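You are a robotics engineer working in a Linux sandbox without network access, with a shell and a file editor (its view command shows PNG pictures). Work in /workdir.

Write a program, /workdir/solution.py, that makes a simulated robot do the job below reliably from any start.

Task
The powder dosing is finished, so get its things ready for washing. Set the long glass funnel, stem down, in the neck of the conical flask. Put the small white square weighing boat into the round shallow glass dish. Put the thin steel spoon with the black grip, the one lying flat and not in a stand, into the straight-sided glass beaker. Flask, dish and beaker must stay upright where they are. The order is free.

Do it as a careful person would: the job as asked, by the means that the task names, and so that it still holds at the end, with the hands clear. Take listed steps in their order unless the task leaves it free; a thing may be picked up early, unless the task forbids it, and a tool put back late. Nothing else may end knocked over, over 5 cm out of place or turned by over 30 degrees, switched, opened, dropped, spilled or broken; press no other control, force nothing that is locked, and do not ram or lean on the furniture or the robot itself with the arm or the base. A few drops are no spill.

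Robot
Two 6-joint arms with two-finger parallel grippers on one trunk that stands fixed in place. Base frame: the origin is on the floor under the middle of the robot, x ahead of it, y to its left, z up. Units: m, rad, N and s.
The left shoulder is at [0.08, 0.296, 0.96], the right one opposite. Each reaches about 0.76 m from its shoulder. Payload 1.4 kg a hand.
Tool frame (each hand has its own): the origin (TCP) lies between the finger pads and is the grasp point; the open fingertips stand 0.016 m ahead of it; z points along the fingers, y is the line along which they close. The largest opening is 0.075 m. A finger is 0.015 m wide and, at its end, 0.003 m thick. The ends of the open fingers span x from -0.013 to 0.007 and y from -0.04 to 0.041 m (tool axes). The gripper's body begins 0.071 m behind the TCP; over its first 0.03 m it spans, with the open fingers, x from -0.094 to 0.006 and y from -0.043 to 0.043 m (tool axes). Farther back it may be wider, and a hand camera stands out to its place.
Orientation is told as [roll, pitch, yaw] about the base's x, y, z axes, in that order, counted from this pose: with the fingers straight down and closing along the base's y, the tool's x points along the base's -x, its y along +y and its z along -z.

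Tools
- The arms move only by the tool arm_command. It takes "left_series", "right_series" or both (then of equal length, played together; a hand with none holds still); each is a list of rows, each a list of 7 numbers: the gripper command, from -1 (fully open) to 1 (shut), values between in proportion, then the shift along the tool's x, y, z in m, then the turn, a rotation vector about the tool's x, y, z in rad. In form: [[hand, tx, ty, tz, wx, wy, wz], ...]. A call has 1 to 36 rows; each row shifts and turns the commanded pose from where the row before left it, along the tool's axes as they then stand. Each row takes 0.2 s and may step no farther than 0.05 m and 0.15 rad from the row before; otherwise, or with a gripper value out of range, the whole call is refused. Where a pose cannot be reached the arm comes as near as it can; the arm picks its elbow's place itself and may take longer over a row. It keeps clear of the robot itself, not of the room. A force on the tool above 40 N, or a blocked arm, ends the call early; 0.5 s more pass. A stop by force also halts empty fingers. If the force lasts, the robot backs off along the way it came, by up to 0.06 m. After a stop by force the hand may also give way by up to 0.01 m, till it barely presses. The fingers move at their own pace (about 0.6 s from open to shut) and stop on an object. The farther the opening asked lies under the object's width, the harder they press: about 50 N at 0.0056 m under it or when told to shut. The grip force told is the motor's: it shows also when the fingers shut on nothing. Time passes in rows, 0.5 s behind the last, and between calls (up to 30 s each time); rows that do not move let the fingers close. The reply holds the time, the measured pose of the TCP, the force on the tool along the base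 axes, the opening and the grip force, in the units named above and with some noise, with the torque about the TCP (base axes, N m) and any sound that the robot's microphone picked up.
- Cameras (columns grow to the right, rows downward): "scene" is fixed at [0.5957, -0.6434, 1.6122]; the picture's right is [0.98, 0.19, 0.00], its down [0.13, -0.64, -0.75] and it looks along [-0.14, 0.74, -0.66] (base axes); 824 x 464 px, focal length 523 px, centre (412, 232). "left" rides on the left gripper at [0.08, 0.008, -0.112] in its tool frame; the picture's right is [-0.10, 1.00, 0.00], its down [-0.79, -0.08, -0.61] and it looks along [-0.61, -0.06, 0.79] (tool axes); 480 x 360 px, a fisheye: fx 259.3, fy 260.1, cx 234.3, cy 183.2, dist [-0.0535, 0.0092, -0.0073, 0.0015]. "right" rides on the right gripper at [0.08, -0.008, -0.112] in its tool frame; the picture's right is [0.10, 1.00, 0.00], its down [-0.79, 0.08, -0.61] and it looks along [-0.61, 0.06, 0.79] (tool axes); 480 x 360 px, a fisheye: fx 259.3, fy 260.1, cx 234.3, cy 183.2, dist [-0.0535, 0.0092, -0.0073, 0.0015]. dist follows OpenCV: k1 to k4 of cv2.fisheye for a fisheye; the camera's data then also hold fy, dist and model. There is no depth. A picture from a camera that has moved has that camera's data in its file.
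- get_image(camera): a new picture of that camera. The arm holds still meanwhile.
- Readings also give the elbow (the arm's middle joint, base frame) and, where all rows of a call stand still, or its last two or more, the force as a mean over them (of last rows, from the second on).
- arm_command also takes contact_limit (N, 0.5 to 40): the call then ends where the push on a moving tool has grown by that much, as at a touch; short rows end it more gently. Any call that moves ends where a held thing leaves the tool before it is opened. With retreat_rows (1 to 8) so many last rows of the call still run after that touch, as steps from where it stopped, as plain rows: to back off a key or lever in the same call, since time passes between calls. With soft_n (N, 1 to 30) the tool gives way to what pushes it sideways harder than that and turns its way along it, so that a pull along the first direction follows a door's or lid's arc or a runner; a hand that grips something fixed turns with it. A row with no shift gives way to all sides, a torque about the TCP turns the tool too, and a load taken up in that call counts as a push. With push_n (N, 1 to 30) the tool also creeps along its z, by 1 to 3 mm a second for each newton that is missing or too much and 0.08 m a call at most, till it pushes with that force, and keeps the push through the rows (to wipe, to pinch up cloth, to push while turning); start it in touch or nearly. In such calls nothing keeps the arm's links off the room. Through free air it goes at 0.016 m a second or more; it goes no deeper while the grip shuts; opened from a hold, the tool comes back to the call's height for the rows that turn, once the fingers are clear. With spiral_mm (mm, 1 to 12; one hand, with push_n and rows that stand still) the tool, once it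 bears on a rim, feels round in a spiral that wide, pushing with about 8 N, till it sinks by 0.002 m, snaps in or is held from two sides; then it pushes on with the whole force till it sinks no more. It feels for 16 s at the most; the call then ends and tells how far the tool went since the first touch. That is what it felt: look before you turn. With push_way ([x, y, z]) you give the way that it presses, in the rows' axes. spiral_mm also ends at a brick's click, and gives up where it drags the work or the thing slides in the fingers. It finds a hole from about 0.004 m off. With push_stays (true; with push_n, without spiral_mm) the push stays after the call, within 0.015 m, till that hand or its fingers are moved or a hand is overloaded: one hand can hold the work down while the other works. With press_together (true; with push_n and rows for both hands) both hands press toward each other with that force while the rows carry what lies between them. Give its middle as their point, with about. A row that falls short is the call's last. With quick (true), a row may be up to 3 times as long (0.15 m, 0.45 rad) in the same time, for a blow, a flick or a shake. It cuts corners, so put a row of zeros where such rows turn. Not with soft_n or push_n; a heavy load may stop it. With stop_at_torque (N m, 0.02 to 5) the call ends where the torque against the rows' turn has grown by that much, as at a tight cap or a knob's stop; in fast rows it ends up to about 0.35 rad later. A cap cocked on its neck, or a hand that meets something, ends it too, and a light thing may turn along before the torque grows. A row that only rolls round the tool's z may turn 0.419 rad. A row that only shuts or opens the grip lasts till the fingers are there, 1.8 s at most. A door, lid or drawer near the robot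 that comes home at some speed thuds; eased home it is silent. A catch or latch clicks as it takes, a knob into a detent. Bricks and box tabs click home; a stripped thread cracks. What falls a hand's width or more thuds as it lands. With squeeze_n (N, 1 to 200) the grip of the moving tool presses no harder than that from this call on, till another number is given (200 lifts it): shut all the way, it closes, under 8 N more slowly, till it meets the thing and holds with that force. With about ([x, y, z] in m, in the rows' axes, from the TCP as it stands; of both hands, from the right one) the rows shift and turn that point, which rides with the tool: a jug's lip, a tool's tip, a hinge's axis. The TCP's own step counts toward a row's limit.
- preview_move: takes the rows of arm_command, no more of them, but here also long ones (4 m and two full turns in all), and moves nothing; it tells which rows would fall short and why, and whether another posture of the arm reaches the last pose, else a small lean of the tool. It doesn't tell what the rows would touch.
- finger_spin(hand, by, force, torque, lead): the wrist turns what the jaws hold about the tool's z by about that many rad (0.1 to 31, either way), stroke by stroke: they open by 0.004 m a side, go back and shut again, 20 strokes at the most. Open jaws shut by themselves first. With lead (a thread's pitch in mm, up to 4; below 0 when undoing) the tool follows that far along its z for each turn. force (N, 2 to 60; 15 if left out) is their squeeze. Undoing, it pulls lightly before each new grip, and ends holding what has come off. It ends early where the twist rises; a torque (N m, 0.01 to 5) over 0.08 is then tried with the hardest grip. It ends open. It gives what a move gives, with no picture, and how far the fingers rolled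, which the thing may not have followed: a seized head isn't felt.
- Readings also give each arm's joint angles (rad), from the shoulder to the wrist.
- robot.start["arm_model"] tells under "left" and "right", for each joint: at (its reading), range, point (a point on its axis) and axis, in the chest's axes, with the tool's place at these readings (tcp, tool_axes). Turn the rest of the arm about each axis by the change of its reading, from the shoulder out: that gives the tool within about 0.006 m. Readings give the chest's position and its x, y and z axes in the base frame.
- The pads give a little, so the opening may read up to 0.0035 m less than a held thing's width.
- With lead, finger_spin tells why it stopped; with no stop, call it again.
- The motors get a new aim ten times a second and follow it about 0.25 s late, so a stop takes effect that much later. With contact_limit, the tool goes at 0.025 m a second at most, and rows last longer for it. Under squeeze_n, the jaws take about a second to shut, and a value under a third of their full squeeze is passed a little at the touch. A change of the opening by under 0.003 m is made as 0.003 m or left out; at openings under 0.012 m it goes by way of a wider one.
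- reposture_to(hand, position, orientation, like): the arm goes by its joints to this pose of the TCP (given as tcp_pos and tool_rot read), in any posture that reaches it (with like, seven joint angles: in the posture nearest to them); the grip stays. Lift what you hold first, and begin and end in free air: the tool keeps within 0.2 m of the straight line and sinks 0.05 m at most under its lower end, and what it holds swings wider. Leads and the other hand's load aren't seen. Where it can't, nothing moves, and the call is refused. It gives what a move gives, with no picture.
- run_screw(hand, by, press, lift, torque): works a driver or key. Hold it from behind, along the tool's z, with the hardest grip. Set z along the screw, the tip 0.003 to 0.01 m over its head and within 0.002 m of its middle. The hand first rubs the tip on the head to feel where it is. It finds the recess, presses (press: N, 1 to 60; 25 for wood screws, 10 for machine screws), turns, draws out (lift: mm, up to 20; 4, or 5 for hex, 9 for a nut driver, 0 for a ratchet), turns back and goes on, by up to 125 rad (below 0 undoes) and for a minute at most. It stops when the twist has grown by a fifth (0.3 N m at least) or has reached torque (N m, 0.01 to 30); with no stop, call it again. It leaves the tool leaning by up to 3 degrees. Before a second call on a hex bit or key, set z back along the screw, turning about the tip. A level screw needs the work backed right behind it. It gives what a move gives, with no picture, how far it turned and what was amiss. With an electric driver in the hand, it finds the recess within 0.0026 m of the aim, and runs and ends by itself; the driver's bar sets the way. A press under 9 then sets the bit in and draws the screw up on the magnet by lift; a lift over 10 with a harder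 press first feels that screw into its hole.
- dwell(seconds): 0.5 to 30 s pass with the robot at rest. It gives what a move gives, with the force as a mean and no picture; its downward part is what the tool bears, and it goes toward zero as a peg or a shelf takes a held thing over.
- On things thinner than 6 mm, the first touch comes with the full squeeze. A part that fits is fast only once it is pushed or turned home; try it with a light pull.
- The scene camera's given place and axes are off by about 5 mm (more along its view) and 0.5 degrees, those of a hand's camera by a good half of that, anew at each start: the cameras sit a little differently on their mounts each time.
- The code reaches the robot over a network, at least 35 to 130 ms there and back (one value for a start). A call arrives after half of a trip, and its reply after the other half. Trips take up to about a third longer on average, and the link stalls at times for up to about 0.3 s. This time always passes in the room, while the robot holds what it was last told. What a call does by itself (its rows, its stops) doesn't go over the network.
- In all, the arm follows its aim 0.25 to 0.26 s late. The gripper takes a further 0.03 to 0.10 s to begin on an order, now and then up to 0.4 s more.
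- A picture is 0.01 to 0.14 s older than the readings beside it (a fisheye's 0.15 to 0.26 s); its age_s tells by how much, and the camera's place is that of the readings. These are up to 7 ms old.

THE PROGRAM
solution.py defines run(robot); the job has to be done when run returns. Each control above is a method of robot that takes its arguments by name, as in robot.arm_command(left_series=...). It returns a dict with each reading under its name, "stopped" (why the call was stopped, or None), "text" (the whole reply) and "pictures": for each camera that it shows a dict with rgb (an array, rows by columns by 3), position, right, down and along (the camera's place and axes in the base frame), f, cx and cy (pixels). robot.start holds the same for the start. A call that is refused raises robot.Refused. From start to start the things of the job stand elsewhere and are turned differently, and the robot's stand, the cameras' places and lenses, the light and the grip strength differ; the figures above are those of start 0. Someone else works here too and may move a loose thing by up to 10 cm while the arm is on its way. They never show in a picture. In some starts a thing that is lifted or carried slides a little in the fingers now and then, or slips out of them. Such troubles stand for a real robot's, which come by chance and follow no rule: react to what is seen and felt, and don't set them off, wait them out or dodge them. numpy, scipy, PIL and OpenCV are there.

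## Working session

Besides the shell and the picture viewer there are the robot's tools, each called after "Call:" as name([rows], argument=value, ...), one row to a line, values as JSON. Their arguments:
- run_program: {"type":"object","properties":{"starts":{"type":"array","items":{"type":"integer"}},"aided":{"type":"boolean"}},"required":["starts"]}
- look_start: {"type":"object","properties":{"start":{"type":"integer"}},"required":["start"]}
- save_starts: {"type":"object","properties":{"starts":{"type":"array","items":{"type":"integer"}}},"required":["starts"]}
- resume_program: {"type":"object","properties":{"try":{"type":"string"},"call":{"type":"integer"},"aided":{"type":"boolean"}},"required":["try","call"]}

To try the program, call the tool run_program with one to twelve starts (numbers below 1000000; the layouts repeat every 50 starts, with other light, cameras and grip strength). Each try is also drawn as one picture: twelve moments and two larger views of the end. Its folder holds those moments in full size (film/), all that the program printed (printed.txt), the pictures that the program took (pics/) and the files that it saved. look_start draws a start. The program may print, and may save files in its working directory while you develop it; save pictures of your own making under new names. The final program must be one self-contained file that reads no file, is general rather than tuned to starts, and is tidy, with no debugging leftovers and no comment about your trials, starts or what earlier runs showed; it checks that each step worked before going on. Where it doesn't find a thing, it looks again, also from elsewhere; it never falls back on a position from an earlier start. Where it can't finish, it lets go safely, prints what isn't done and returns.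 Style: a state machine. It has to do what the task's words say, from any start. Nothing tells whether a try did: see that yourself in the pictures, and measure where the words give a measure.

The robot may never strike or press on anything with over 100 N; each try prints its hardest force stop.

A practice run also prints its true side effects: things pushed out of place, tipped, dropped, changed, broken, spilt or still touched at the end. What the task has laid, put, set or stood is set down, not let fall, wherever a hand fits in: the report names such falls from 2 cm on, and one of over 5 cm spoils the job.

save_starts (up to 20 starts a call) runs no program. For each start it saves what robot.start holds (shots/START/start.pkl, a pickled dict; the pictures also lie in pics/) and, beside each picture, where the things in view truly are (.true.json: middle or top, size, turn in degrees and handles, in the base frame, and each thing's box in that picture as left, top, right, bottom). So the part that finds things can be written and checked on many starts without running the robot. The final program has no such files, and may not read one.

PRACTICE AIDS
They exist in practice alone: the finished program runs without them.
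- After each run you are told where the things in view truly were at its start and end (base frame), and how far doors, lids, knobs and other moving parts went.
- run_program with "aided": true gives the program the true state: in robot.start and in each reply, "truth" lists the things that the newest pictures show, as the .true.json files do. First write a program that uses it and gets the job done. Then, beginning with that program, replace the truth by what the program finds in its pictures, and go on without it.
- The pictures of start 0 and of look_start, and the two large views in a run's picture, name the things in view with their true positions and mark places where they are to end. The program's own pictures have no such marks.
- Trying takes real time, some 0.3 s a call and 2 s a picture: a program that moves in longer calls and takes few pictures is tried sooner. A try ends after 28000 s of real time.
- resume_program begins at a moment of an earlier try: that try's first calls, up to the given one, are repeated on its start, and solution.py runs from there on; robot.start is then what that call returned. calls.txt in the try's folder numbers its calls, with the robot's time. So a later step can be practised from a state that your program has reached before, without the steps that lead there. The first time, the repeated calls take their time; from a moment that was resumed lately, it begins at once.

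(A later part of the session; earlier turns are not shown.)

```bash
cd /workdir; cat parts/p5_task.py
```

```text
# ------------------------------------------------------------------------------------ moving

class Driver:
    """Moves the arms to true poses and takes the pictures."""

    LAG = np.array([0.17, 0.55, 0.4, 0.4, 0.25, 0.25]) * DEG      # how far friction keeps each joint behind its aim

    def __init__(self, robot, world, planner):
        self.robot, self.world, self.planner = robot, world, planner

    def look(self, *cameras):
        for camera in cameras:
            self.world.study(camera, self.robot.get_image(camera=camera)["pictures"][camera])

    def send(self, arm, steps, **options):
        rows = [[float(arm.grip), *map(float, step)] for step in steps]
        reply = self.robot.arm_command(**{arm.hand + "_series": rows}, **options)
        for each in self.world.arms.values():
            each.read(reply)
        for thing in self.world.things.values():
            if thing.holder is arm:
                thing.loosen(SLIP[thing.name] * min(len(rows) / 60, 0.5))
        if reply["stopped"]:
            arm.lead = np.zeros(6)
            raise Trouble(f"the {arm.hand} arm stopped: {reply['stopped']}")

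    def follow(self, arm, path, pace=1.0, rest=2):
        """Runs along a path of joint angles, easing in and out and leading by the joints' lag."""
        def steps_along(joints):
            poses = links(arm.hand, np.array(joints))[3]
            shift, axes = compose(inverse(pick_one(poses, slice(-1))), pick_one(poses, slice(1, None)))
            return np.hstack([shift, turn_of(axes)])

        effort = np.linalg.norm(steps_along(path).reshape(-1, 2, 3), axis=-1) / [0.028, 0.085]
        progress = np.r_[0, np.cumsum(effort.max(1) + 1e-9)]
        share = np.linspace(0, 1, int(1.3 * progress[-1] / pace) + 2)
        times = (share - 0.6 * np.sin(2 * np.pi * share) / (2 * np.pi)) * progress[-1]
        path = np.stack([np.interp(times, progress, angles) for angles in path.T], -1)
        aims = [path[0] + arm.lead]
        for joints, move in zip(path[1:], np.diff(path, axis=0)):
            arm.lead = np.clip(arm.lead + 1.5 * move, -self.LAG, self.LAG)
            aims.append(joints + arm.lead)
        steps = steps_along(aims + aims[-1:] * rest)
        for part in np.array_split(steps, (len(steps) - 1) // 36 + 1):
            self.send(arm, part)

    def travel(self, arm, pose, pace=1.0):
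        """Goes to a pose by any free path."""
        joints, room = arm.solve(pose)
        if room < -0.003:
            raise Trouble(f"the {arm.hand} arm does not reach")
        self.follow(arm, self.planner.route(arm, joints), pace)

    def glide(self, arm, pose, pace=0.4):
        """Goes straight to a pose near by."""
        share = np.linspace(0, 1, 9)[:, None]
        path = arm.solve(twisted(arm.pose(), share * twist_between(arm.pose(), pose)))[0]
        self.follow(arm, np.clip(path + (1 - share) * (arm.joints - path[0]), JOINT_LOW, JOINT_HIGH), pace, 3)

    def miss(self, arm, pose, point):
        """How far a point that rides with the tool is from where this pose would put it."""
        return apply(arm.pose()[1] - pose[1], point) + arm.pose()[0] - pose[0]

    def settle(self, arm, pose, point=np.zeros(3), within=0.0015):
        """Glides to a pose, and again while a point that rides with the tool is not there."""
        for _ in range(3):
            askew = np.linalg.norm(twist_between(arm.pose(), pose)[3:])
            if np.linalg.norm(self.miss(arm, pose, point) / within) > 1 or askew > 1.5 * DEG:
                self.glide(arm, pose)

    def open_to(self, arm, opening):
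        arm.grip = 1 - 2 * opening / OPEN
        self.send(arm, np.zeros((2, 6)))

    def shut(self, arm, force):
        arm.grip = 1.0
        self.send(arm, np.zeros((8, 6)), squeeze_n=force)

    def park(self, arm):
        """Takes an empty hand out of the way and opens it."""
        pose = np.array([0.3, 0.3 * SIDE[arm.hand], 1.12]), tool_axes(0.0, 35 * DEG)
        if np.linalg.norm(arm.pose()[0] - pose[0]) > 0.04:
            self.travel(arm, pose)
        if arm.grip > -1:
            self.open_to(arm, OPEN)


# ----------------------------------------------------------------------------- state machine

SQUEEZE = {"boat": 7, "spoon": 25, "funnel": 25}
LOW_END = {"boat": 0.0, "spoon": SPOON_LENGTH, "funnel": FUNNEL_STEM}
VIEWPOINTS = ((0.40, 0.30, 1.09, 0, 25), (0.46, 0.15, 1.11, -20, 30), (0.46, 0.05, 1.11, -30, 38),
              (0.36, 0.38, 1.08, 15, 20), (0.34, 0.12, 1.07, -25, 15))        # x, y, z, yaw, tilt of the left hand
TRIES, SETBACKS = 8, 20                                                       # for each thing; in all


class State(enum.Enum):
    RAISE = "lift the hands over the bench"
    SURVEY = "find all things"
    CHOOSE = "pick the next thing, the hand and the grip"
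    APPROACH = "bring the hand over the thing"
    GRASP = "take hold of it"
    LIFT = "lift it and see how it sits in the fingers"
    CARRY = "bring it over its vessel"
    ALIGN = "line it up with the vessel's mouth"
    LOWER = "lower it in"
    RELEASE = "let go and draw back"
    CHECK = "see that it is in"
    RECOVER = "get clear after a step that failed"
    PUT_BACK = "lay a thing down again where it was"
    FINISH = "park the hands and check the whole job"
    DONE = "nothing more to do"


class Task:
    """Each state is a method of the same name that returns the next state."""

    def __init__(self, robot):
        self.robot, self.world = robot, World(robot)
        self.planner = Planner(self.world)
        self.driver = Driver(robot, self.world, self.planner)
        self.done, self.failures = set(), []
        self.grasps, self.carries = dict.fromkeys(VESSEL, 0), dict.fromkeys(VESSEL, 0)
        self.thing = self.vessel = self.arm = self.helper = self.grip = self.way = self.taken_at = None

    def run(self):
        state = State.RAISE
        while state is not State.DONE:
            try:
                STEP_NOTE(self, state)
                state = getattr(self, "do_" + state.name.lower())()
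            except (Trouble, self.robot.Refused) as trouble:
                print(f"Could not {state.value}: {trouble}")
                PRINT("TROUBLE", trouble)
                self.failures.append(state)
                state = State.RECOVER if len(self.failures) < SETBACKS + 5 else State.DONE
        for name in VESSEL:
            print(f"The {name} is {'' if name in self.done else 'NOT '}in the {VESSEL[name]}.")

    # What the states share.

    def see_at_rest(self, thing, *cameras):
        """Looks till the thing shows where it showed before; returns whether it did."""
        misses = 0
        for _ in range(10):
            before = thing.pose()
            thing.seen_by.clear()
            self.driver.look(*cameras)
            misses += not thing.seen_by
            if thing.seen_by and not differs(before, thing.pose(), 0.005, 4 * DEG) or misses == 2:
                break
        return bool(thing.seen_by)

    def holding(self):
        return self.arm.grip == 1 and self.arm.opening > 0.6 * WIDTH[self.thing.name]

    def check_hold(self):
        if not self.holding():
            raise Trouble(f"the {self.thing.name} has left the fingers")

    def see_load(self):
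        """Looks at the held thing and its vessel; returns whether both show."""
        self.check_hold()
        self.thing.seen_by.clear()
        if self.thing.name == "boat":
            return self.see_at_rest(self.vessel, self.arm.hand, "scene")
        return self.see_at_rest(self.vessel, self.helper.hand, "scene") and bool(self.thing.seen_by)

    def grasp_pose(self):
        return compose(self.thing.pose(), self.grip)

    def lowered(self, depth):
        return lowering(self.thing.name, inverse(self.thing.seat()), self.vessel.pose()[0], self.way, depth)

    def low_end(self):
        """The held thing's lower end, in the tool frame."""
        return compose(self.thing.seat(), (-LOW_END[self.thing.name] * UP, np.eye(3)))[0]

    def is_in(self, thing):
        """Whether the newest pictures show a thing with its lower end on its vessel's floor."""
        vessel = self.world.things[VESSEL[thing.name]]
        end = compose(thing.pose(), (-LOW_END[thing.name] * UP, np.eye(3)))[0] - vessel.pose()[0]
        return bool(thing.seen_by) and end[2] < 0.018 and np.hypot(*end[:2]) < (0.02 if thing.name == "boat" else 0.038)

    def post_helper(self):
        """Brings the free hand to where it sees the vessel's mouth from the side."""
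        arm, last = self.arm, self.lowered(1)
        postures = [arm.joints] + [arm.solve(pose)[0] for pose in (last, withdrawn(self.thing.name, last))]
        mouth = self.vessel.pose()[0] + (PROFILES[self.vessel.name][-1].imag + 0.02) * UP
        pose = self.planner.lookout(self.helper, mouth, last[1][:, 1], np.vstack(arm.balls(np.array(postures), OPEN)))
        if pose is not None:
            self.driver.travel(self.helper, pose)

    # The states.

    def do_raise(self):
        pictures = self.robot.start["pictures"]
        self.world.study("scene", pictures["scene"])
        for arm in self.world.arms.values():
            self.world.calibrate_mount(arm, pictures[arm.hand])
            position = arm.pose()[0]
            if position[2] < 1.0:
                self.driver.glide(arm, shifted(arm.pose(), (1.0 - position[2]) * UP), 1.0)
            high = [(np.array([0.3, 0.3 * SIDE[arm.hand], z]), tool_axes(0.0, tilt * DEG))
                    for z, tilt in ((1.05, 15), (1.12, 35))]
            self.driver.follow(arm, np.vstack([np.linspace(a, b, 8) for a, b in itertools.pairwise(
                [arm.joints] + [arm.solve(pose)[0] for pose in high])]))
        return State.SURVEY

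    def do_survey(self):
        self.driver.look("scene", *SIDE)
        for (x, y, z, yaw, tilt), arm in itertools.product(VIEWPOINTS, self.world.arms.values()):
            if all(thing.known for thing in self.world.things.values()):
                break
            side = SIDE[arm.hand]
            pose = np.array([x, y * side, z]), tool_axes(yaw * side * DEG, tilt * DEG)
            self.driver.park(self.planner.other(arm))
            if self.planner.margin(arm, pose, OPEN) > 0.01:
                self.driver.travel(arm, pose)
                self.driver.look(arm.hand, "scene")
        return State.CHOOSE

    def do_choose(self):
        for name in VESSEL:
            thing, vessel = self.world.things[name], self.world.things[VESSEL[name]]
            if thing.known and vessel.known and self.is_in(thing):
                self.done.add(name)
            if name in self.done or self.grasps[name] >= TRIES or not (thing.known and vessel.known):
                continue
            margin, arm, grip = self.planner.taking(thing, self.world.arms.values())
            PRINT(name, margin, arm and arm.hand)
            if margin > -ENOUGH and len(self.failures) < SETBACKS:
                self.grasps[name] += 1
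                self.thing, self.vessel, self.grip = thing, vessel, grip
                self.arm, self.helper = arm, self.planner.other(arm)
                return State.APPROACH
        return State.FINISH

    def do_approach(self):
        arm, thing, wide = self.arm, self.thing, WIDE[self.thing.name]
        self.driver.park(self.helper)
        planned = thing.pose()
        for height in (0.09, 0.035):
            pose = above(self.grasp_pose(), height)
            if height > 0.05 and self.planner.margin(arm, pose, wide) < 0.01:
                continue
            if height < 0.05 or self.planner.margin(arm, pose, OPEN) < 0.015:
                self.driver.open_to(arm, wide)
            self.driver.travel(arm, pose)
            if not self.see_at_rest(thing, "scene", arm.hand):
                thing.lose()
                raise Trouble(f"the {thing.name} is not there")
            if differs(planned, thing.pose(), 0.02, 8 * DEG):
                return State.CHOOSE
        return State.GRASP

    def do_grasp(self):
        arm, thing = self.arm, self.thing
        if self.planner.grasping(arm, thing.name, self.grasp_pose()) < -2 * ENOUGH:
            return State.CHOOSE
        for share in (0.5, 0.1):
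            planned = self.grasp_pose()
            self.driver.glide(arm, twisted(planned, share * twist_between(planned, above(planned))))
            if not self.see_at_rest(thing, arm.hand) or differs(planned, self.grasp_pose(), 0.01, 8 * DEG):
                raise Trouble(f"the {thing.name} is not between the fingers")
        self.driver.settle(arm, self.grasp_pose(), FINGERTIP)
        self.driver.shut(arm, SQUEEZE[thing.name])
        if not self.holding() or arm.opening > WIDTH[thing.name] + 0.002:
            raise Trouble(f"the fingers did not close on the {thing.name} as planned")
        self.taken_at = thing.pose()
        thing.attach(arm, squared(thing.name, compose(inverse(arm.pose()), thing.pose())),
                     spread([0.002, 0.0008, 0.002], np.array([1.5, 2, 1.5]) * DEG))
        return State.LIFT

    def do_lift(self):
        self.driver.glide(self.arm, above(self.arm.pose(), 0.02))
        self.check_hold()
        return State.CARRY

    def do_carry(self):
        name = self.thing.name
        self.driver.park(self.helper)
        _, margin, self.way = self.planner.placing(self.arm, name, inverse(self.thing.seat()))
        PRINT(margin, self.way)
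        self.carries[name] += 1
        if margin < -ENOUGH or self.carries[name] > TRIES or len(self.failures) >= SETBACKS:
            return State.PUT_BACK
        pose = shifted(self.lowered(0), 0.025 * UP)
        if name == "boat" or self.arm.solve(pose)[1] < 0.003:
            pose = shifted(self.lowered(0), 0.01 * UP)
        self.driver.travel(self.arm, pose, 0.8)
        return State.ALIGN

    def do_align(self):
        arm, thing, vessel = self.arm, self.thing, self.vessel
        planned = self.lowered(0)
        if thing.name != "boat":
            self.post_helper()
        for _ in range(5):
            if not self.see_load():
                raise Trouble(f"the {thing.name} and the {vessel.name} do not both show")
            aim = self.lowered(0)
            if differs(planned, aim, 0.03, 8 * DEG):
                return State.CARRY
            off = self.driver.miss(arm, aim, self.low_end())
            if np.hypot(*off[:2]) < 0.004 and abs(off[2]) < 0.015 and not differs(aim, arm.pose(), 0.02, 3 * DEG):
                return State.LOWER
            self.driver.settle(arm, aim, self.low_end(), np.array([0.002, 0.002, 0.006]))
        raise Trouble(f"the {thing.name} does not come to rest over the {vessel.name}")

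    def do_lower(self):
        arm, name = self.arm, self.thing.name
        for depth in {"boat": (0.75,), "spoon": (0.4, 0.85), "funnel": (0.2, 0.55, 0.9)}[name]:
            self.driver.glide(arm, self.lowered(depth))
            self.check_hold()
            self.driver.look(arm.hand if name == "boat" else self.helper.hand)
        self.driver.settle(arm, self.lowered(1), self.low_end(), np.array([0.002, 0.002, 0.003]))
        return State.RELEASE

    def do_release(self):
        arm, thing, name = self.arm, self.thing, self.thing.name
        seat = compose(inverse(self.vessel.pose()), compose(self.lowered(1), thing.seat()))
        if name == "funnel":
            seat, doubt = ((FUNNEL_STEM + 0.004) * UP, np.eye(3)), spread([0.006, 0.006, 0.003], [4 * DEG, 4 * DEG, 0])
        elif name == "spoon":
            doubt = spread([0.008, 0.008, 0.006], [6 * DEG, 6 * DEG, 12 * DEG])
        else:
            seat = np.r_[seat[0][:2], 0.004], spin(2, yaw_of(seat))
            doubt = spread([0.005, 0.005, 0.001], [0, 0, 6 * DEG])
        thing.attach(self.vessel, seat, doubt)
        for opening in (0.013, 0.017, 0.021, 0.025, 0.029) if name == "funnel" else ():
            self.driver.open_to(arm, opening)              # the cone sinks between the fingers step by step
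        self.driver.open_to(arm, LOOSE[name])
        self.driver.glide(arm, withdrawn(name, arm.pose()))
        return State.CHECK

    def do_check(self):
        thing = self.thing
        self.driver.look(self.arm.hand, "scene", self.helper.hand)
        if not self.is_in(thing):
            self.driver.park(self.helper)
            self.driver.park(self.arm)
            thing.loosen(thing.doubt)
            self.driver.look("scene", *SIDE)
        PRINT(thing.seen_by, thing.seat()[0])
        if not self.is_in(thing):
            thing.lose()
            raise Trouble(f"the {thing.name} does not show in the {self.vessel.name}")
        self.done.add(thing.name)
        return State.CHOOSE

    def do_put_back(self):
        arm, thing = self.arm, self.thing
        pose = compose(shifted(self.taken_at, 0.002 * UP), inverse(thing.seat()))
        pose = shifted(pose, max(BENCH + 0.001 - compose(pose, (FINGERTIP, np.eye(3)))[0][2], 0) * UP)
        self.driver.travel(arm, above(pose), 0.8)
        self.driver.settle(arm, pose, within=0.003)
        self.driver.open_to(arm, WIDE[thing.name])
        thing.rest(self.taken_at)
        self.driver.glide(arm, above(arm.pose()))
        return State.SURVEY

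    def do_recover(self):
        arm, thing, failed = self.arm, self.thing, self.failures[-1]
        if arm is not None and thing.holder is arm:
            self.driver.shut(arm, SQUEEZE[thing.name])
            if self.holding():
                if failed is State.LOWER:
                    self.driver.glide(arm, shifted(self.lowered(0), 0.01 * UP))
                return State.CARRY
            if failed in (State.ALIGN, State.LOWER):
                return State.RELEASE
            thing.lose()
        if failed in (State.GRASP, State.LIFT, State.PUT_BACK):
            self.driver.open_to(arm, WIDE[thing.name])
            self.driver.glide(arm, above(arm.pose()))
        for each in sorted(self.world.arms.values(), key=lambda each: each is arm):
            self.driver.park(each)
        return State.SURVEY if len(self.failures) < SETBACKS else State.FINISH

    def do_finish(self):
        for arm in sorted(self.world.arms.values(), key=lambda arm: arm is self.arm):
            self.driver.park(arm)
        self.driver.look("scene", *SIDE)
        for name in sorted(self.done):
            if not self.is_in(self.world.things[name]):
                self.done.remove(name)
                self.world.things[name].lose()
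                raise Trouble(f"the {name} no longer shows in the {VESSEL[name]}")
        return State.DONE


def run(robot):
    Task(robot).run()


def PRINT(*a): pass
def STEP_NOTE(*a): pass
```

```bash
cd /workdir; cat dev/debug.py dev/build.sh dev/ed.py dev/lg.sh dev/lib.py dev/sh.py; ls; ls runs* tries* 2>/dev/null | head -40
```

```text
# ================= development only =================
import pickle,time
np.set_printoptions(precision=4,suppress=True,linewidth=200)
_TN={'glass funnel':'funnel','conical flask':'flask','white weighing boat':'boat','petri dish':'dish','powder spoon':'spoon','lab beaker':'beaker'}
_D=dict(log=[],replies=[],notes=[],n=0,truth={},ims=[],state='',last={})
def PRINT(*a): _D['log'].append(' '.join(str(np.round(x,4)) if isinstance(x,float) else str(x).replace('\n','') for x in a))
def NOTE(v,t,m,s): _D['notes'].append(f'{t.name[:3]} {m:.2f}'+('' if s>.9 else ' NOTFOUND' if s<-1.5 else ' FOUND' if s<0 else f'({s:.1f})'))
def STEP_NOTE(task,state): _D['state']=state.name;PRINT('==',state.name,'call',len(_D['replies']))
def _true_pose(name,t):
    c=np.array(t['centre'])
    if name in('funnel','spoon'):
        R=spin(2,np.radians(t['yaw']+180))@spin(1,np.radians(t['tilt']));return c+R[:,2]*(FUNNEL_STEM-.118 if name=='funnel' else SPOON_LENGTH-.062),R
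    return c-UP*t['size'][2]/2,spin(2,np.radians(t['yaw']))
def SHOW(W,view,views):
    for t,v in views.items():
        if isinstance(t.holder,Arm) and t.name!='boat': view=v
    x=W.belief.mean;im=cv2.cvtColor((255*(view.gray/255)**.8).astype('u1'),cv2.COLOR_GRAY2BGR)
    im[...,0]=np.where(view.usable>0,im[...,0],np.minimum(im[...,0].astype(int)+50,255));im=cv2.resize(im,None,fx=2,fy=2,interpolation=cv2.INTER_CUBIC)
    for t in W.things.values():
        if not t.known: continue
        px,an,la,w,_=view.trace(t.shape,compose(inverse(view.pose_at(x)),t.pose()))
        for p,ww in zip(px,w):
            if ww>0 and abs(p).max()<3000: cv2.circle(im,(int((p[0]+.5)*8-2),int((p[1]+.5)*8-2)),6,(0,0,255) if t.sightings.get(view.name) else (0,200,200),-1,cv2.LINE_AA,2)
    cv2.putText(im,f"{_D['n']} {_D['state']} {view.name}",(8,30),0,1,(0,160,0),2)
    cv2.imwrite(f"v{_D['n']:03d}.jpg",im,[1,80])
    e=[];T=_D['truth'];_D['last'].update(T);L=_D['last']
    for n,t in W.things.items():
        if n in VESSEL and n in T and t.known and isinstance(t.holder,Arm) and VESSEL[n] in L:
            tp=_true_pose(n,T[n]);tv=_true_pose(VESSEL[n],L[VESSEL[n]])[0];p=t.pose();v=W.things[VESSEL[n]].pose()[0]
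            z=p[1][:,2];tl=np.radians(T[n]['tilt']);z=unit(z*[1,1,0])*np.sin(tl)+UP*np.cos(tl)
            true=np.array(T[n]['centre'])-z*{'funnel':.118,'spoon':.062,'boat':.005}[n]-tv;bel=p[0]-LOW_END[n]*p[1][:,2]-v
            e.append(f"{n[:3]} tip{(true*1000).round(0)} err{((bel-true)*1000).round(0)} tilt {np.degrees(np.arccos(min(1,p[1][2,2]))):.0f}/{T[n]['tilt']}")
    PRINT(f"v{_D['n']}",view.name,*_D['notes'],'|',*e);_D['n']+=1;_D['notes'].clear()
class _Spy:
    def __init__(s,r): s.r,s.start,s.Refused=r,r.start,r.Refused
    def get_image(s,**k):
        x=s.r.get_image(**k);_D['truth']={_TN.get(t['name']):t for t in x.get('truth',[])}
        _D['replies'].append(('get_image',k,{a:({c:{f:(cv2.imencode('.png',v)[1] if f=='rgb' else v) for f,v in p.items()} for c,p in b.items()} if a=='pictures' else b) for a,b in x.items()}));return x
    def arm_command(s,**k):
        x=s.r.arm_command(**k);_D['replies'].append(('arm_command',k,x));h='left' if 'left_series' in k else 'right';rows=np.array(k[h+'_series'])
        extra=[l for l in x['text'].split('\n') if not l.startswith(('t:','left_','right_','chest','left joints','right joints'))]
        PRINT('  ',h[0],len(rows),'d%.1f'%(1000*np.linalg.norm(rows[:,1:4].sum(0))),'t',x['t'],'o',x[h+'_opening'],x[h+'_finger_force'],x['stopped'] or '',*extra);return x
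_settle,_glide=Driver.settle,Driver.glide
def _s(self,arm,pose,point=np.zeros(3),*a,**k):
    _settle(self,arm,pose,point,*a,**k);PRINT('   settled',(1000*self.miss(arm,pose,point)).round(1))
def _g(self,arm,pose,*a,**k):
    _glide(self,arm,pose,*a,**k);_D['log'][-1]+=' miss '+str((twist_between(pose,arm.pose())*spread(1000,1/DEG)).round(1))
Driver.settle,Driver.glide=_s,_g
_run=run
def run(robot):
    t0=time.process_time()
    try: _run(_Spy(robot))
    finally:
        PRINT('cpu',round(time.process_time()-t0))
        open('log.txt','w').write('\n'.join(_D['log'])+'\n');pickle.dump((dict(robot.start),_D['replies']),open('log.pkl','wb'))
#!/bin/bash
cd /workdir; if [ "$1" = final ]; then cat parts/p*.py > solution.py; else cat parts/p*.py dev/debug.py > solution.py; fi; python -m py_compile solution.py && rm -rf __pycache__
def sub(f,a,b):
    f='/workdir/parts/'+{0:'p0_head',1:'p1_robot',2:'p2_vision',3:'p3_world',4:'p4_plan',5:'p5_task'}[f]+'.py'
    s=open(f).read(); assert s.count(a)==1,(f,a,s.count(a)); open(f,'w').write(s.replace(a,b))
def between(f,a,b,new):
    f='/workdir/parts/'+{0:'p0_head',1:'p1_robot',2:'p2_vision',3:'p3_world',4:'p4_plan',5:'p5_task'}[f]+'.py'
    s=open(f).read(); assert s.count(a)==1,(f,a,s.count(a)); i=s.index(a);j=s.index(b,i+1); open(f,'w').write(s[:i]+new+s[j:])
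#!/bin/bash
# lg.sh RUN from to [all]: compact log
f=$(ls -d /workdir/runs/$1 | tail -1)/log.txt
if [ "$4" = all ]; then sed -n "$2,$3p" $f | sed -E 's/ F \[[^]]*\]//; s/ +/ /g' | cut -c1-${W:-150}; else grep -n '' $f | sed -n "$2,$3p" | grep -vE '^[0-9]+:   [lr] ' | sed -E 's/ +/ /g' | cut -c1-${W:-150}; fi
import glob,pickle,json,time
for _f in sorted(glob.glob('/workdir/parts/p*.py')): exec(compile(open(_f).read(),_f,'exec'))
from truth import load,N as TN
from mont import mont
np.set_printoptions(precision=4,suppress=True,linewidth=170)
def true_pose(name,t):
    c=np.array(t['centre'])
    if name=='funnel':
        a=np.radians(t['yaw']+180);R=spin(2,a)@spin(1,np.radians(t['tilt']));return c+R[:,2]*(FUNNEL_STEM-.118),R
    if name=='spoon':
        a=np.radians(t['yaw']+180);R=spin(2,a)@spin(1,np.radians(t['tilt']));return c+R[:,2]*(SPOON_LENGTH-.062),R
    if name=='beaker': c=c-.002*np.array([np.cos(np.radians(t['yaw'])),np.sin(np.radians(t['yaw'])),0])
    return lying(name,c[0],c[1],np.radians(t['yaw']))
def tdict(lst): return {TN.get(t['name'],t['name']):t for t in lst}
def draw(view,things,state,z=2,gain=1.0):
    g=view.gray
    im=cv2.resize(np.clip((g-np.median(g[g>100]))*gain+190 if gain!=1 else g,0,255).astype('u1'),None,fx=z,fy=z,interpolation=cv2.INTER_CUBIC);im=cv2.cvtColor(im,cv2.COLOR_GRAY2BGR)
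    im[...,0]=np.where(cv2.resize(view.usable,None,fx=z,fy=z,interpolation=cv2.INTER_NEAREST)>0,im[...,0],np.minimum(im[...,0].astype(int)+60,255))
    for t in things:
        px,an,la,w,_=view.trace(t.name,compose(inverse(view.pose_at(state)),t.pose_at(state)))
        us=view.usable[view.cell(px)]
        for p,ww,l,u in zip(px,w,la,us):
            if ww>0 and abs(p).max()<3000: cv2.circle(im,(int((p[0]+.5)*z*4-2),int((p[1]+.5)*z*4-2)),4,[(0,0,255),(0,200,0),(0,200,0),(255,0,0)][l//12] if u else (0,200,200),-1,cv2.LINE_AA,2)
    return im
def free_body(B,name,pose,L):
    sl=B.claim(6);return Body(name,sl,lambda x:twisted(pose,x[...,sl]*L))
def search(B,slots,pairs,n=3000,rng=np.random.default_rng(0),keep=False):
    best=None
    X=B.draws(slots,n,rng)
    sc=sum(v.match(t.name,t.pose_at(X),v.pose_at(X),2,2)[0] for v,t in pairs)-.003*(X[:,slots]**2).sum(1)
    for k in np.argsort(-sc)[:5]:
        x,c=B.fit(pairs,X[k]);s=sum(v.match(t.name,t.pose_at(x),v.pose_at(x))[0] for v,t in pairs)
        if best is None or s>best[0]: best=s,x
    return best
import kin
def rpose(r,h): return np.array(r[h+'_tcp_pos']),Rotation.from_euler('xyz',r[h+'_tool_rot']).as_matrix()@kin.DOWN

def runlog(name):
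    d=sorted(glob.glob(f'/workdir/runs/{name}'))[-1];start,rep=pickle.load(open(d+'/log.pkl','rb'))
    for kind,k,x in rep:
        if kind=='get_image':
            for p in x['pictures'].values(): p['rgb']=cv2.imdecode(p['rgb'],1)
    return start,rep
import sys,glob;from mont import mont
d=glob.glob(f'/workdir/runs/{sys.argv[1]}')[-1]
import cv2
ims=[cv2.imread(f'{d}/v{int(k):03d}.jpg') for k in sys.argv[3:]];c=int(sys.argv[2]);w=1500//c
mont([cv2.resize(i,(w,int(i.shape[0]*w/i.shape[1])),interpolation=cv2.INTER_AREA) for i in ims],'/workdir/dev/z.png',cols=c)
dev
parts
parts_v1
pics
runs
shots
solution.py
start0
runs:
003_start0
004_start0
004_start7
004_start8
005_start8
006_start0
006_start1
006_start2
006_start3
006_start4
006_start5
007_start0
007_start13
007_start17
007_start2
007_start5
007_start9
```

```bash
cd /workdir; cat dev/t23.py dev/t14.py dev/sm.py; ls dev
```

```text
from lib import *
import lib,itertools
start,rep=runlog('007_start5')
class R: pass
R.start=start
W=World(R);W.study('scene',start['pictures']['scene'])
for a in W.arms.values(): W.calibrate_mount(a,start['pictures'][a.hand])
V=[];n=0
for k,a,x in rep:
    if k=='arm_command':
        for arm in W.arms.values(): arm.read(x)
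        if x['stopped']: W.things['boat'].lose();W.things['boat'].sought=False
    else:
        n+=1
        if n>24: break
        c=a['camera'];v=W.study(c,x['pictures'][c])
        if n>=10 and (c!='scene' or n==10):
            e=v.pose_at(W.belief.mean);v.pose_at=lambda s,e=e:(e[0]+0*s[...,:3],e[1]+0*s[...,:1,None]);V.append((n,v))
for n,v in V:
    v.merit(1)
def score(ub):
    UB[:]=ub;out=[]
    for n,v in V:
        m,p=W.sweep(v,POSTURES['boat'][1],np.array([[.375,.08],[.4,.11]]),np.array([34*DEG]));out.append(m)
    return np.array(out)
print([(n,v.name) for n,v in V])
for ub in ([.02,.0236,0,LINE],[.019,.0236,0,LINE],[.021,.0236,0,LINE],[.02,.0245,0,LINE],[.02,.0225,0,LINE],[.02,.0236,0,STEP],[.02,.022,0,STEP],[.02,.02,.01,STEP],[.019,.019,.01,STEP],[.021,.021,.01,STEP]): print(ub,score(ub).round(2))
import lib,sys
from lib import *
class R: pass
def desc(P,n,m,arm,g):
    w,m2,(h,l,e)=P.placing(arm,n,inverse(squared(n,inverse(g))),np.zeros((0,4)));z=g[1][:,2]
    t=np.degrees(np.arcsin(z[2])) if n!='boat' else np.degrees(np.arccos(-z[2]))
    return f"{n[:3]} {arm.hand[0]} m{m*1000:.0f}/{m2*1000:.0f} t{t:.0f} r{np.degrees(np.arctan2(z[1],z[0])):.0f} h{np.degrees(h):.0f} l{np.degrees(l):.0f} e{e:.1f}"
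for i in range(int(sys.argv[1]),40,2):
    R.start,T=load(i);t0=time.time();W=World(R);P=Planner(W);o=[]
    for n,t in W.things.items(): t.rest(true_pose(n,T[n]))
    alt=P.taking(W.things['funnel'],W.arms.values())[0]
    for n in VESSEL:
        t=W.things[n];m,arm,g=P.taking(t,W.arms.values());o.append(desc(P,n,m,arm,g))
        g=inverse(squared(n,inverse(g)));w,m2,way=P.placing(arm,n,g,np.zeros((0,4)));v=W.things[VESSEL[n]]
        t.attach(v,compose(inverse(v.pose()),compose(lowering(n,g,v.pose()[0],way*[1,1.2,0],1),inverse(g))),spread(.001,.01))
    print(i,' | '.join(o),'first %.0f'%(alt*1000),round(time.time()-t0),flush=True)
"""summary of runs: python sm.py PREFIX"""
import sys,glob,re,numpy as np
for d in sorted(glob.glob(f'/workdir/runs/{sys.argv[1]}*'),key=lambda d:int(d.split('start')[1])):
    L=open(d+'/log.txt').read().split('\n');out=[];st=''
    for l in L:
        if l.startswith('=='): st=l.split()[1]; 
        m=re.search(r'(spo|fun|boa) tip\[(.*?)\] err\[(.*?)\] tilt (\S+)',l)
        if m and st=='ALIGN': last=m
        if l.startswith('== LOWER'):
            try: out.append(f"{last[1]} tip{[int(float(x)) for x in last[2].split()]} err{[int(float(x)) for x in last[3].split()]} {last[4]}".replace(', ',','))
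            except Exception: pass
    print(d.split('/')[-1][4:],' | '.join(out),'| T',sum(l.startswith('TROUBLE') for l in L),'C',sum(l.startswith('== CARRY') for l in L))
a0.txt
a1.txt
armerr.pkl
build.sh
debug.py
ed.py
k0.py
kin.py
lg.sh
lib.py
m0.png
m1.png
mont.py
ov0.py
scenecal.pkl
sh.py
sm.py
t1.py
t10.py
t11.py
t12.py
t13.py
t14.py
t15.py
t16.py
t2.py
t20.py
t21.py
t22.py
t23.py
t3.py
t4.py
t5.py
t6.py
t7.py
t8.py
t9.py
truth.py
z.png
z0.png
z2.png
z8.png
```

View /workdir/start0/pics/000_scene.png

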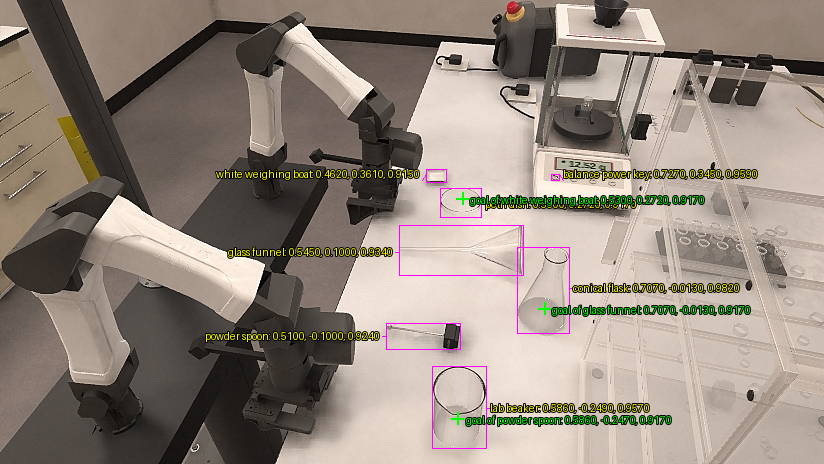

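```bash
cd /workdir; ls runs/007_start0 | head -80 | tr '\n' ' '; echo; dev/lg.sh 007_start0 1 200; cat runs/007_start0/printed.txt; cat dev/truth.py
```

```text
calls.txt film film.png log.pkl log.txt pics printed.txt solution.py v000.jpg v001.jpg v002.jpg v003.jpg v004.jpg v005.jpg v006.jpg v007.jpg v008.jpg v009.jpg v010.jpg v011.jpg v012.jpg v013.jpg v014.jpg v015.jpg v016.jpg v017.jpg v018.jpg v019.jpg v020.jpg v021.jpg v022.jpg v023.jpg v024.jpg v025.jpg v026.jpg v027.jpg v028.jpg v029.jpg v030.jpg v031.jpg v032.jpg v033.jpg v034.jpg v035.jpg v036.jpg v037.jpg v038.jpg 
1:== RAISE call 0
2:v0 scene bea 0.52 FOUND bea 0.53 fun 0.61 FOUND fun 0.62 fla 0.59 FOUND fla 0.59 dis 0.60 FOUND dis 0.60 spo 0.57 FOUND spo 0.57 boa 0.46 FOUND boa 
7:== SURVEY call 4
8:v1 scene bea 0.52 fun 0.60 fla 0.59 dis 0.59 spo 0.56 boa 0.48 |
9:v2 left bea 0.35 fun 0.51(0.8) fla 0.38(0.9) dis 0.61 spo 0.59 boa 0.43 |
10:v3 right bea 0.48 fun 0.52 fla 0.42(0.8) dis 0.45 spo 0.56 |
11:== CHOOSE call 7
12:boat 0.0199 left
13:== APPROACH call 7
15:v4 scene bea 0.52 fun 0.60 fla 0.58 dis 0.59 spo 0.56 boa 0.47 |
16:v5 left fun 0.52 fla 0.28 dis 0.62 boa 0.64 |
19:v6 scene bea 0.52 fun 0.60 fla 0.58 dis 0.59 spo 0.57 boa 0.40 |
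20:v7 left fun 0.47(0.8) fla 0.27 dis 0.55(0.9) boa 0.59 |
21:== GRASP call 14
23:v8 left fun 0.43(0.8) fla 0.25 dis 0.59(0.7) boa 0.55 |
25:v9 left fun 0.36(0.7) fla 0.13(0.9) dis 0.56(0.6) boa 0.45 fla 0.13(0.9) |
27: settled [-0.9 0.1 -0.5]
29:== LIFT call 20
31:== CARRY call 21
32:0.02 [-0.0621 0. 0. ]
34:== ALIGN call 22
35:v10 left fun 0.47(0.9) fla 0.27 dis 0.55 | boa tip[ 4. 1. 45.] err[-2. 0. 2.] tilt 0/1
36:v11 scene bea 0.52 fun 0.60 fla 0.59 dis 0.53(0.9) spo 0.57 boa 0.28(0.3) | boa tip[ 4. 1. 45.] err[-6. 0. 2.] tilt 1/1
37:== LOWER call 24
39:TROUBLE the left arm stopped: stopped in row 5 (left hand): the held thing left the tool; the commanded pose is now the measured one
40:== RECOVER call 25
42:== RELEASE call 26
45:== CHECK call 28
46:v12 left fun 0.48 fla 0.31 dis 0.60 boa 0.25 |
47:v13 scene bea 0.52 fun 0.60 fla 0.58 dis 0.47 spo 0.57 boa 0.13 boa 0.12 |
48:v14 right bea 0.48 fun 0.50 fla 0.40(0.8) dis 0.37 spo 0.57 boa 0.13 boa 0.13 |
49:{'left'} [-0.0036 0.014 0.004 ]
50:== CHOOSE call 31
51:spoon 0.0082 right
52:== APPROACH call 31
57:v15 scene bea 0.53 fun 0.58(0.5) fla 0.58 spo 0.55(0.8) |
58:v16 right bea 0.44 fun 0.51 fla 0.55(0.4) spo 0.54(0.8) |
59:== GRASP call 37
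61:v17 right bea 0.35(0.8) fun 0.43(0.8) spo 0.54 |
63:v18 right bea 0.35(0.7) fun 0.41(0.8) spo 0.53(0.9) |
67: settled [1.3 0.4 4.8]
69:== LIFT call 45
71:TROUBLE the right arm stopped: stopped in row 7 (right hand): the held thing left the tool; the commanded pose is now the measured one
72:== RECOVER call 46
78:== SURVEY call 51
79:v19 scene bea 0.51 fun 0.54 fla 0.58 dis 0.49 boa 0.21 boa 0.21 spo 0.53 FOUND spo 0.53 |
80:v20 left bea 0.37 fun 0.00(0.0) fla 0.42(0.9) dis 0.53 spo 0.39 boa 0.36 |
81:v21 right bea 0.49 fun 0.49 fla 0.43(0.7) dis 0.37 spo 0.35 boa 0.21 boa 0.21 |
82:== CHOOSE call 54
83:spoon -inf None
84:funnel 0.014 left
85:== APPROACH call 54
88:v22 scene bea 0.53 fun 0.58 fla 0.59 spo 0.52 |
89:v23 left bea 0.41(0.6) fun 0.36(0.6) fla 0.52(0.3) dis 0.62(0.6) spo 0.39 boa 0.14(0.5) |
90:== GRASP call 58
92:v24 left fun 0.35(0.5) dis 0.60(0.5) spo 0.39 |
94:v25 left fun 0.39(0.5) dis 0.60(0.4) spo 0.39 |
98: settled [-0.5 0.2 -1.6]
100:== LIFT call 66
102:== CARRY call 67
103:0.0134 [-0.4581 0. 0. ]
106:== ALIGN call 69
108:v26 right fla 0.34(0.8) dis 0.43 fun 0.41(0.4) boa 0.16 boa 0.18 | fun tip[ 1. -4. 169.] err[ 7. -1. -4.] tilt 0/2
109:v27 scene bea 0.55 fla 0.57 dis 0.52 fun 0.32(0.9) boa 0.26 | fun tip[ 1. -4. 169.] err[-2. -9. -2.] tilt 3/2
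113: settled [ 0.1 0.8 -4.4]
114:v28 right fla 0.36(0.8) dis 0.43 fun 0.35(0.5) boa 0.22 | fun tip[ -4. 3. 154.] err[ 3. -2. 1.] tilt 1/4
115:v29 scene bea 0.55 fla 0.58 dis 0.52 fun 0.28(0.9) boa 0.28 | fun tip[ -4. 3. 154.] err[ 4. -2. -1.] tilt 1/4
116:== LOWER call 77
118:v30 right fla 0.35(0.8) dis 0.42 fun 0.32(0.8) boa 0.22 | fun tip[ -3. 4. 136.] err[-1. -3. -3.] tilt 2/3
120:v31 right fla 0.37(0.8) dis 0.43 fun 0.34 boa 0.19 boa 0.19 | fun tip[-2. 4. 94.] err[ 1. -2. -1.] tilt 1/2
122:v32 right fla 0.36(0.8) dis 0.41 fun 0.35 boa 0.18 boa 0.18 | fun tip[-2. 5. 41.] err[ 1. -2. -2.] tilt 1/2
124: settled [-0.2 -0.6 -0.5]
125:== RELEASE call 84
133:== CHECK call 91
134:v33 left fla 0.30(0.4) fun 0.21(0.7) fun 0.21(0.7) |
135:v34 scene bea 0.54 fla 0.56 spo 0.51(0.3) fun 0.46(0.9) |
136:v35 right fla 0.35(0.8) dis 0.34(0.8) fun 0.31 boa 0.19 boa 0.19 |
137:{'scene', 'right'} [-0.0037 0.0037 0.1419]
138:== CHOOSE call 94
139:spoon -inf None
140:== FINISH call 94
144:v36 scene bea 0.51 fla 0.54 dis 0.48 spo 0.54 fun 0.46 boa 0.27 |
145:v37 left bea 0.36 fla 0.40(0.9) dis 0.53 spo 0.40 fun 0.30(0.4) boa 0.39 |
146:v38 right bea 0.49 fla 0.45(0.6) dis 0.39 spo 0.35 boa 0.22 spo 0.35 |
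147:cpu 26
Could not lower it in: the left arm stopped: stopped in row 5 (left hand): the held thing left the tool; the commanded pose is now the measured one
Could not lift it and see how it sits in the fingers: the right arm stopped: stopped in row 7 (right hand): the held thing left the tool; the commanded pose is now the measured one
The boat is in the dish.
The spoon is NOT in the beaker.
The funnel is in the flask.
import json,pickle,numpy as np
N={'glass funnel':'funnel','conical flask':'flask','white weighing boat':'boat','petri dish':'dish','powder spoon':'spoon','lab beaker':'beaker'}
def load(i):
    s=pickle.load(open(f'/workdir/shots/{i}/start.pkl','rb'))
    T={}
    for c in ('left','right','scene'):
        for t in json.load(open(f'/workdir/shots/{i}/pics/000_{c}.true.json'))['things']:
            T[N.get(t['name'],t['name'])]=t
    return s,T
```

```bash
cd /workdir/dev; python sh.py 007_start0 2 18 19 21 38; tail -30 ../runs/007_start0/calls.txt | cut -c1-150 | head -5; sed -n 40,56p ../runs/007_start0/calls.txt | cut -c1-140
```

```text
71 129.8 s get_image
72 130.4 s get_image
73 132.7 s arm_command
74 134.0 s arm_command
75 135.4 s arm_command
40 64.4 s arm_command
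41 64.4 s get_image
42 66.1 s arm_command
43 67.5 s arm_command
44 68.8 s arm_command
45 71.8 s arm_command
46 73.8 s arm_command
47 76.0 s arm_command
48 77.3 s arm_command
49 79.9 s arm_command
50 84.0 s arm_command
51 85.2 s arm_command
52 85.2 s get_image
53 90.7 s get_image
54 91.2 s get_image
55 95.1 s arm_command
56 99.5 s arm_command
```

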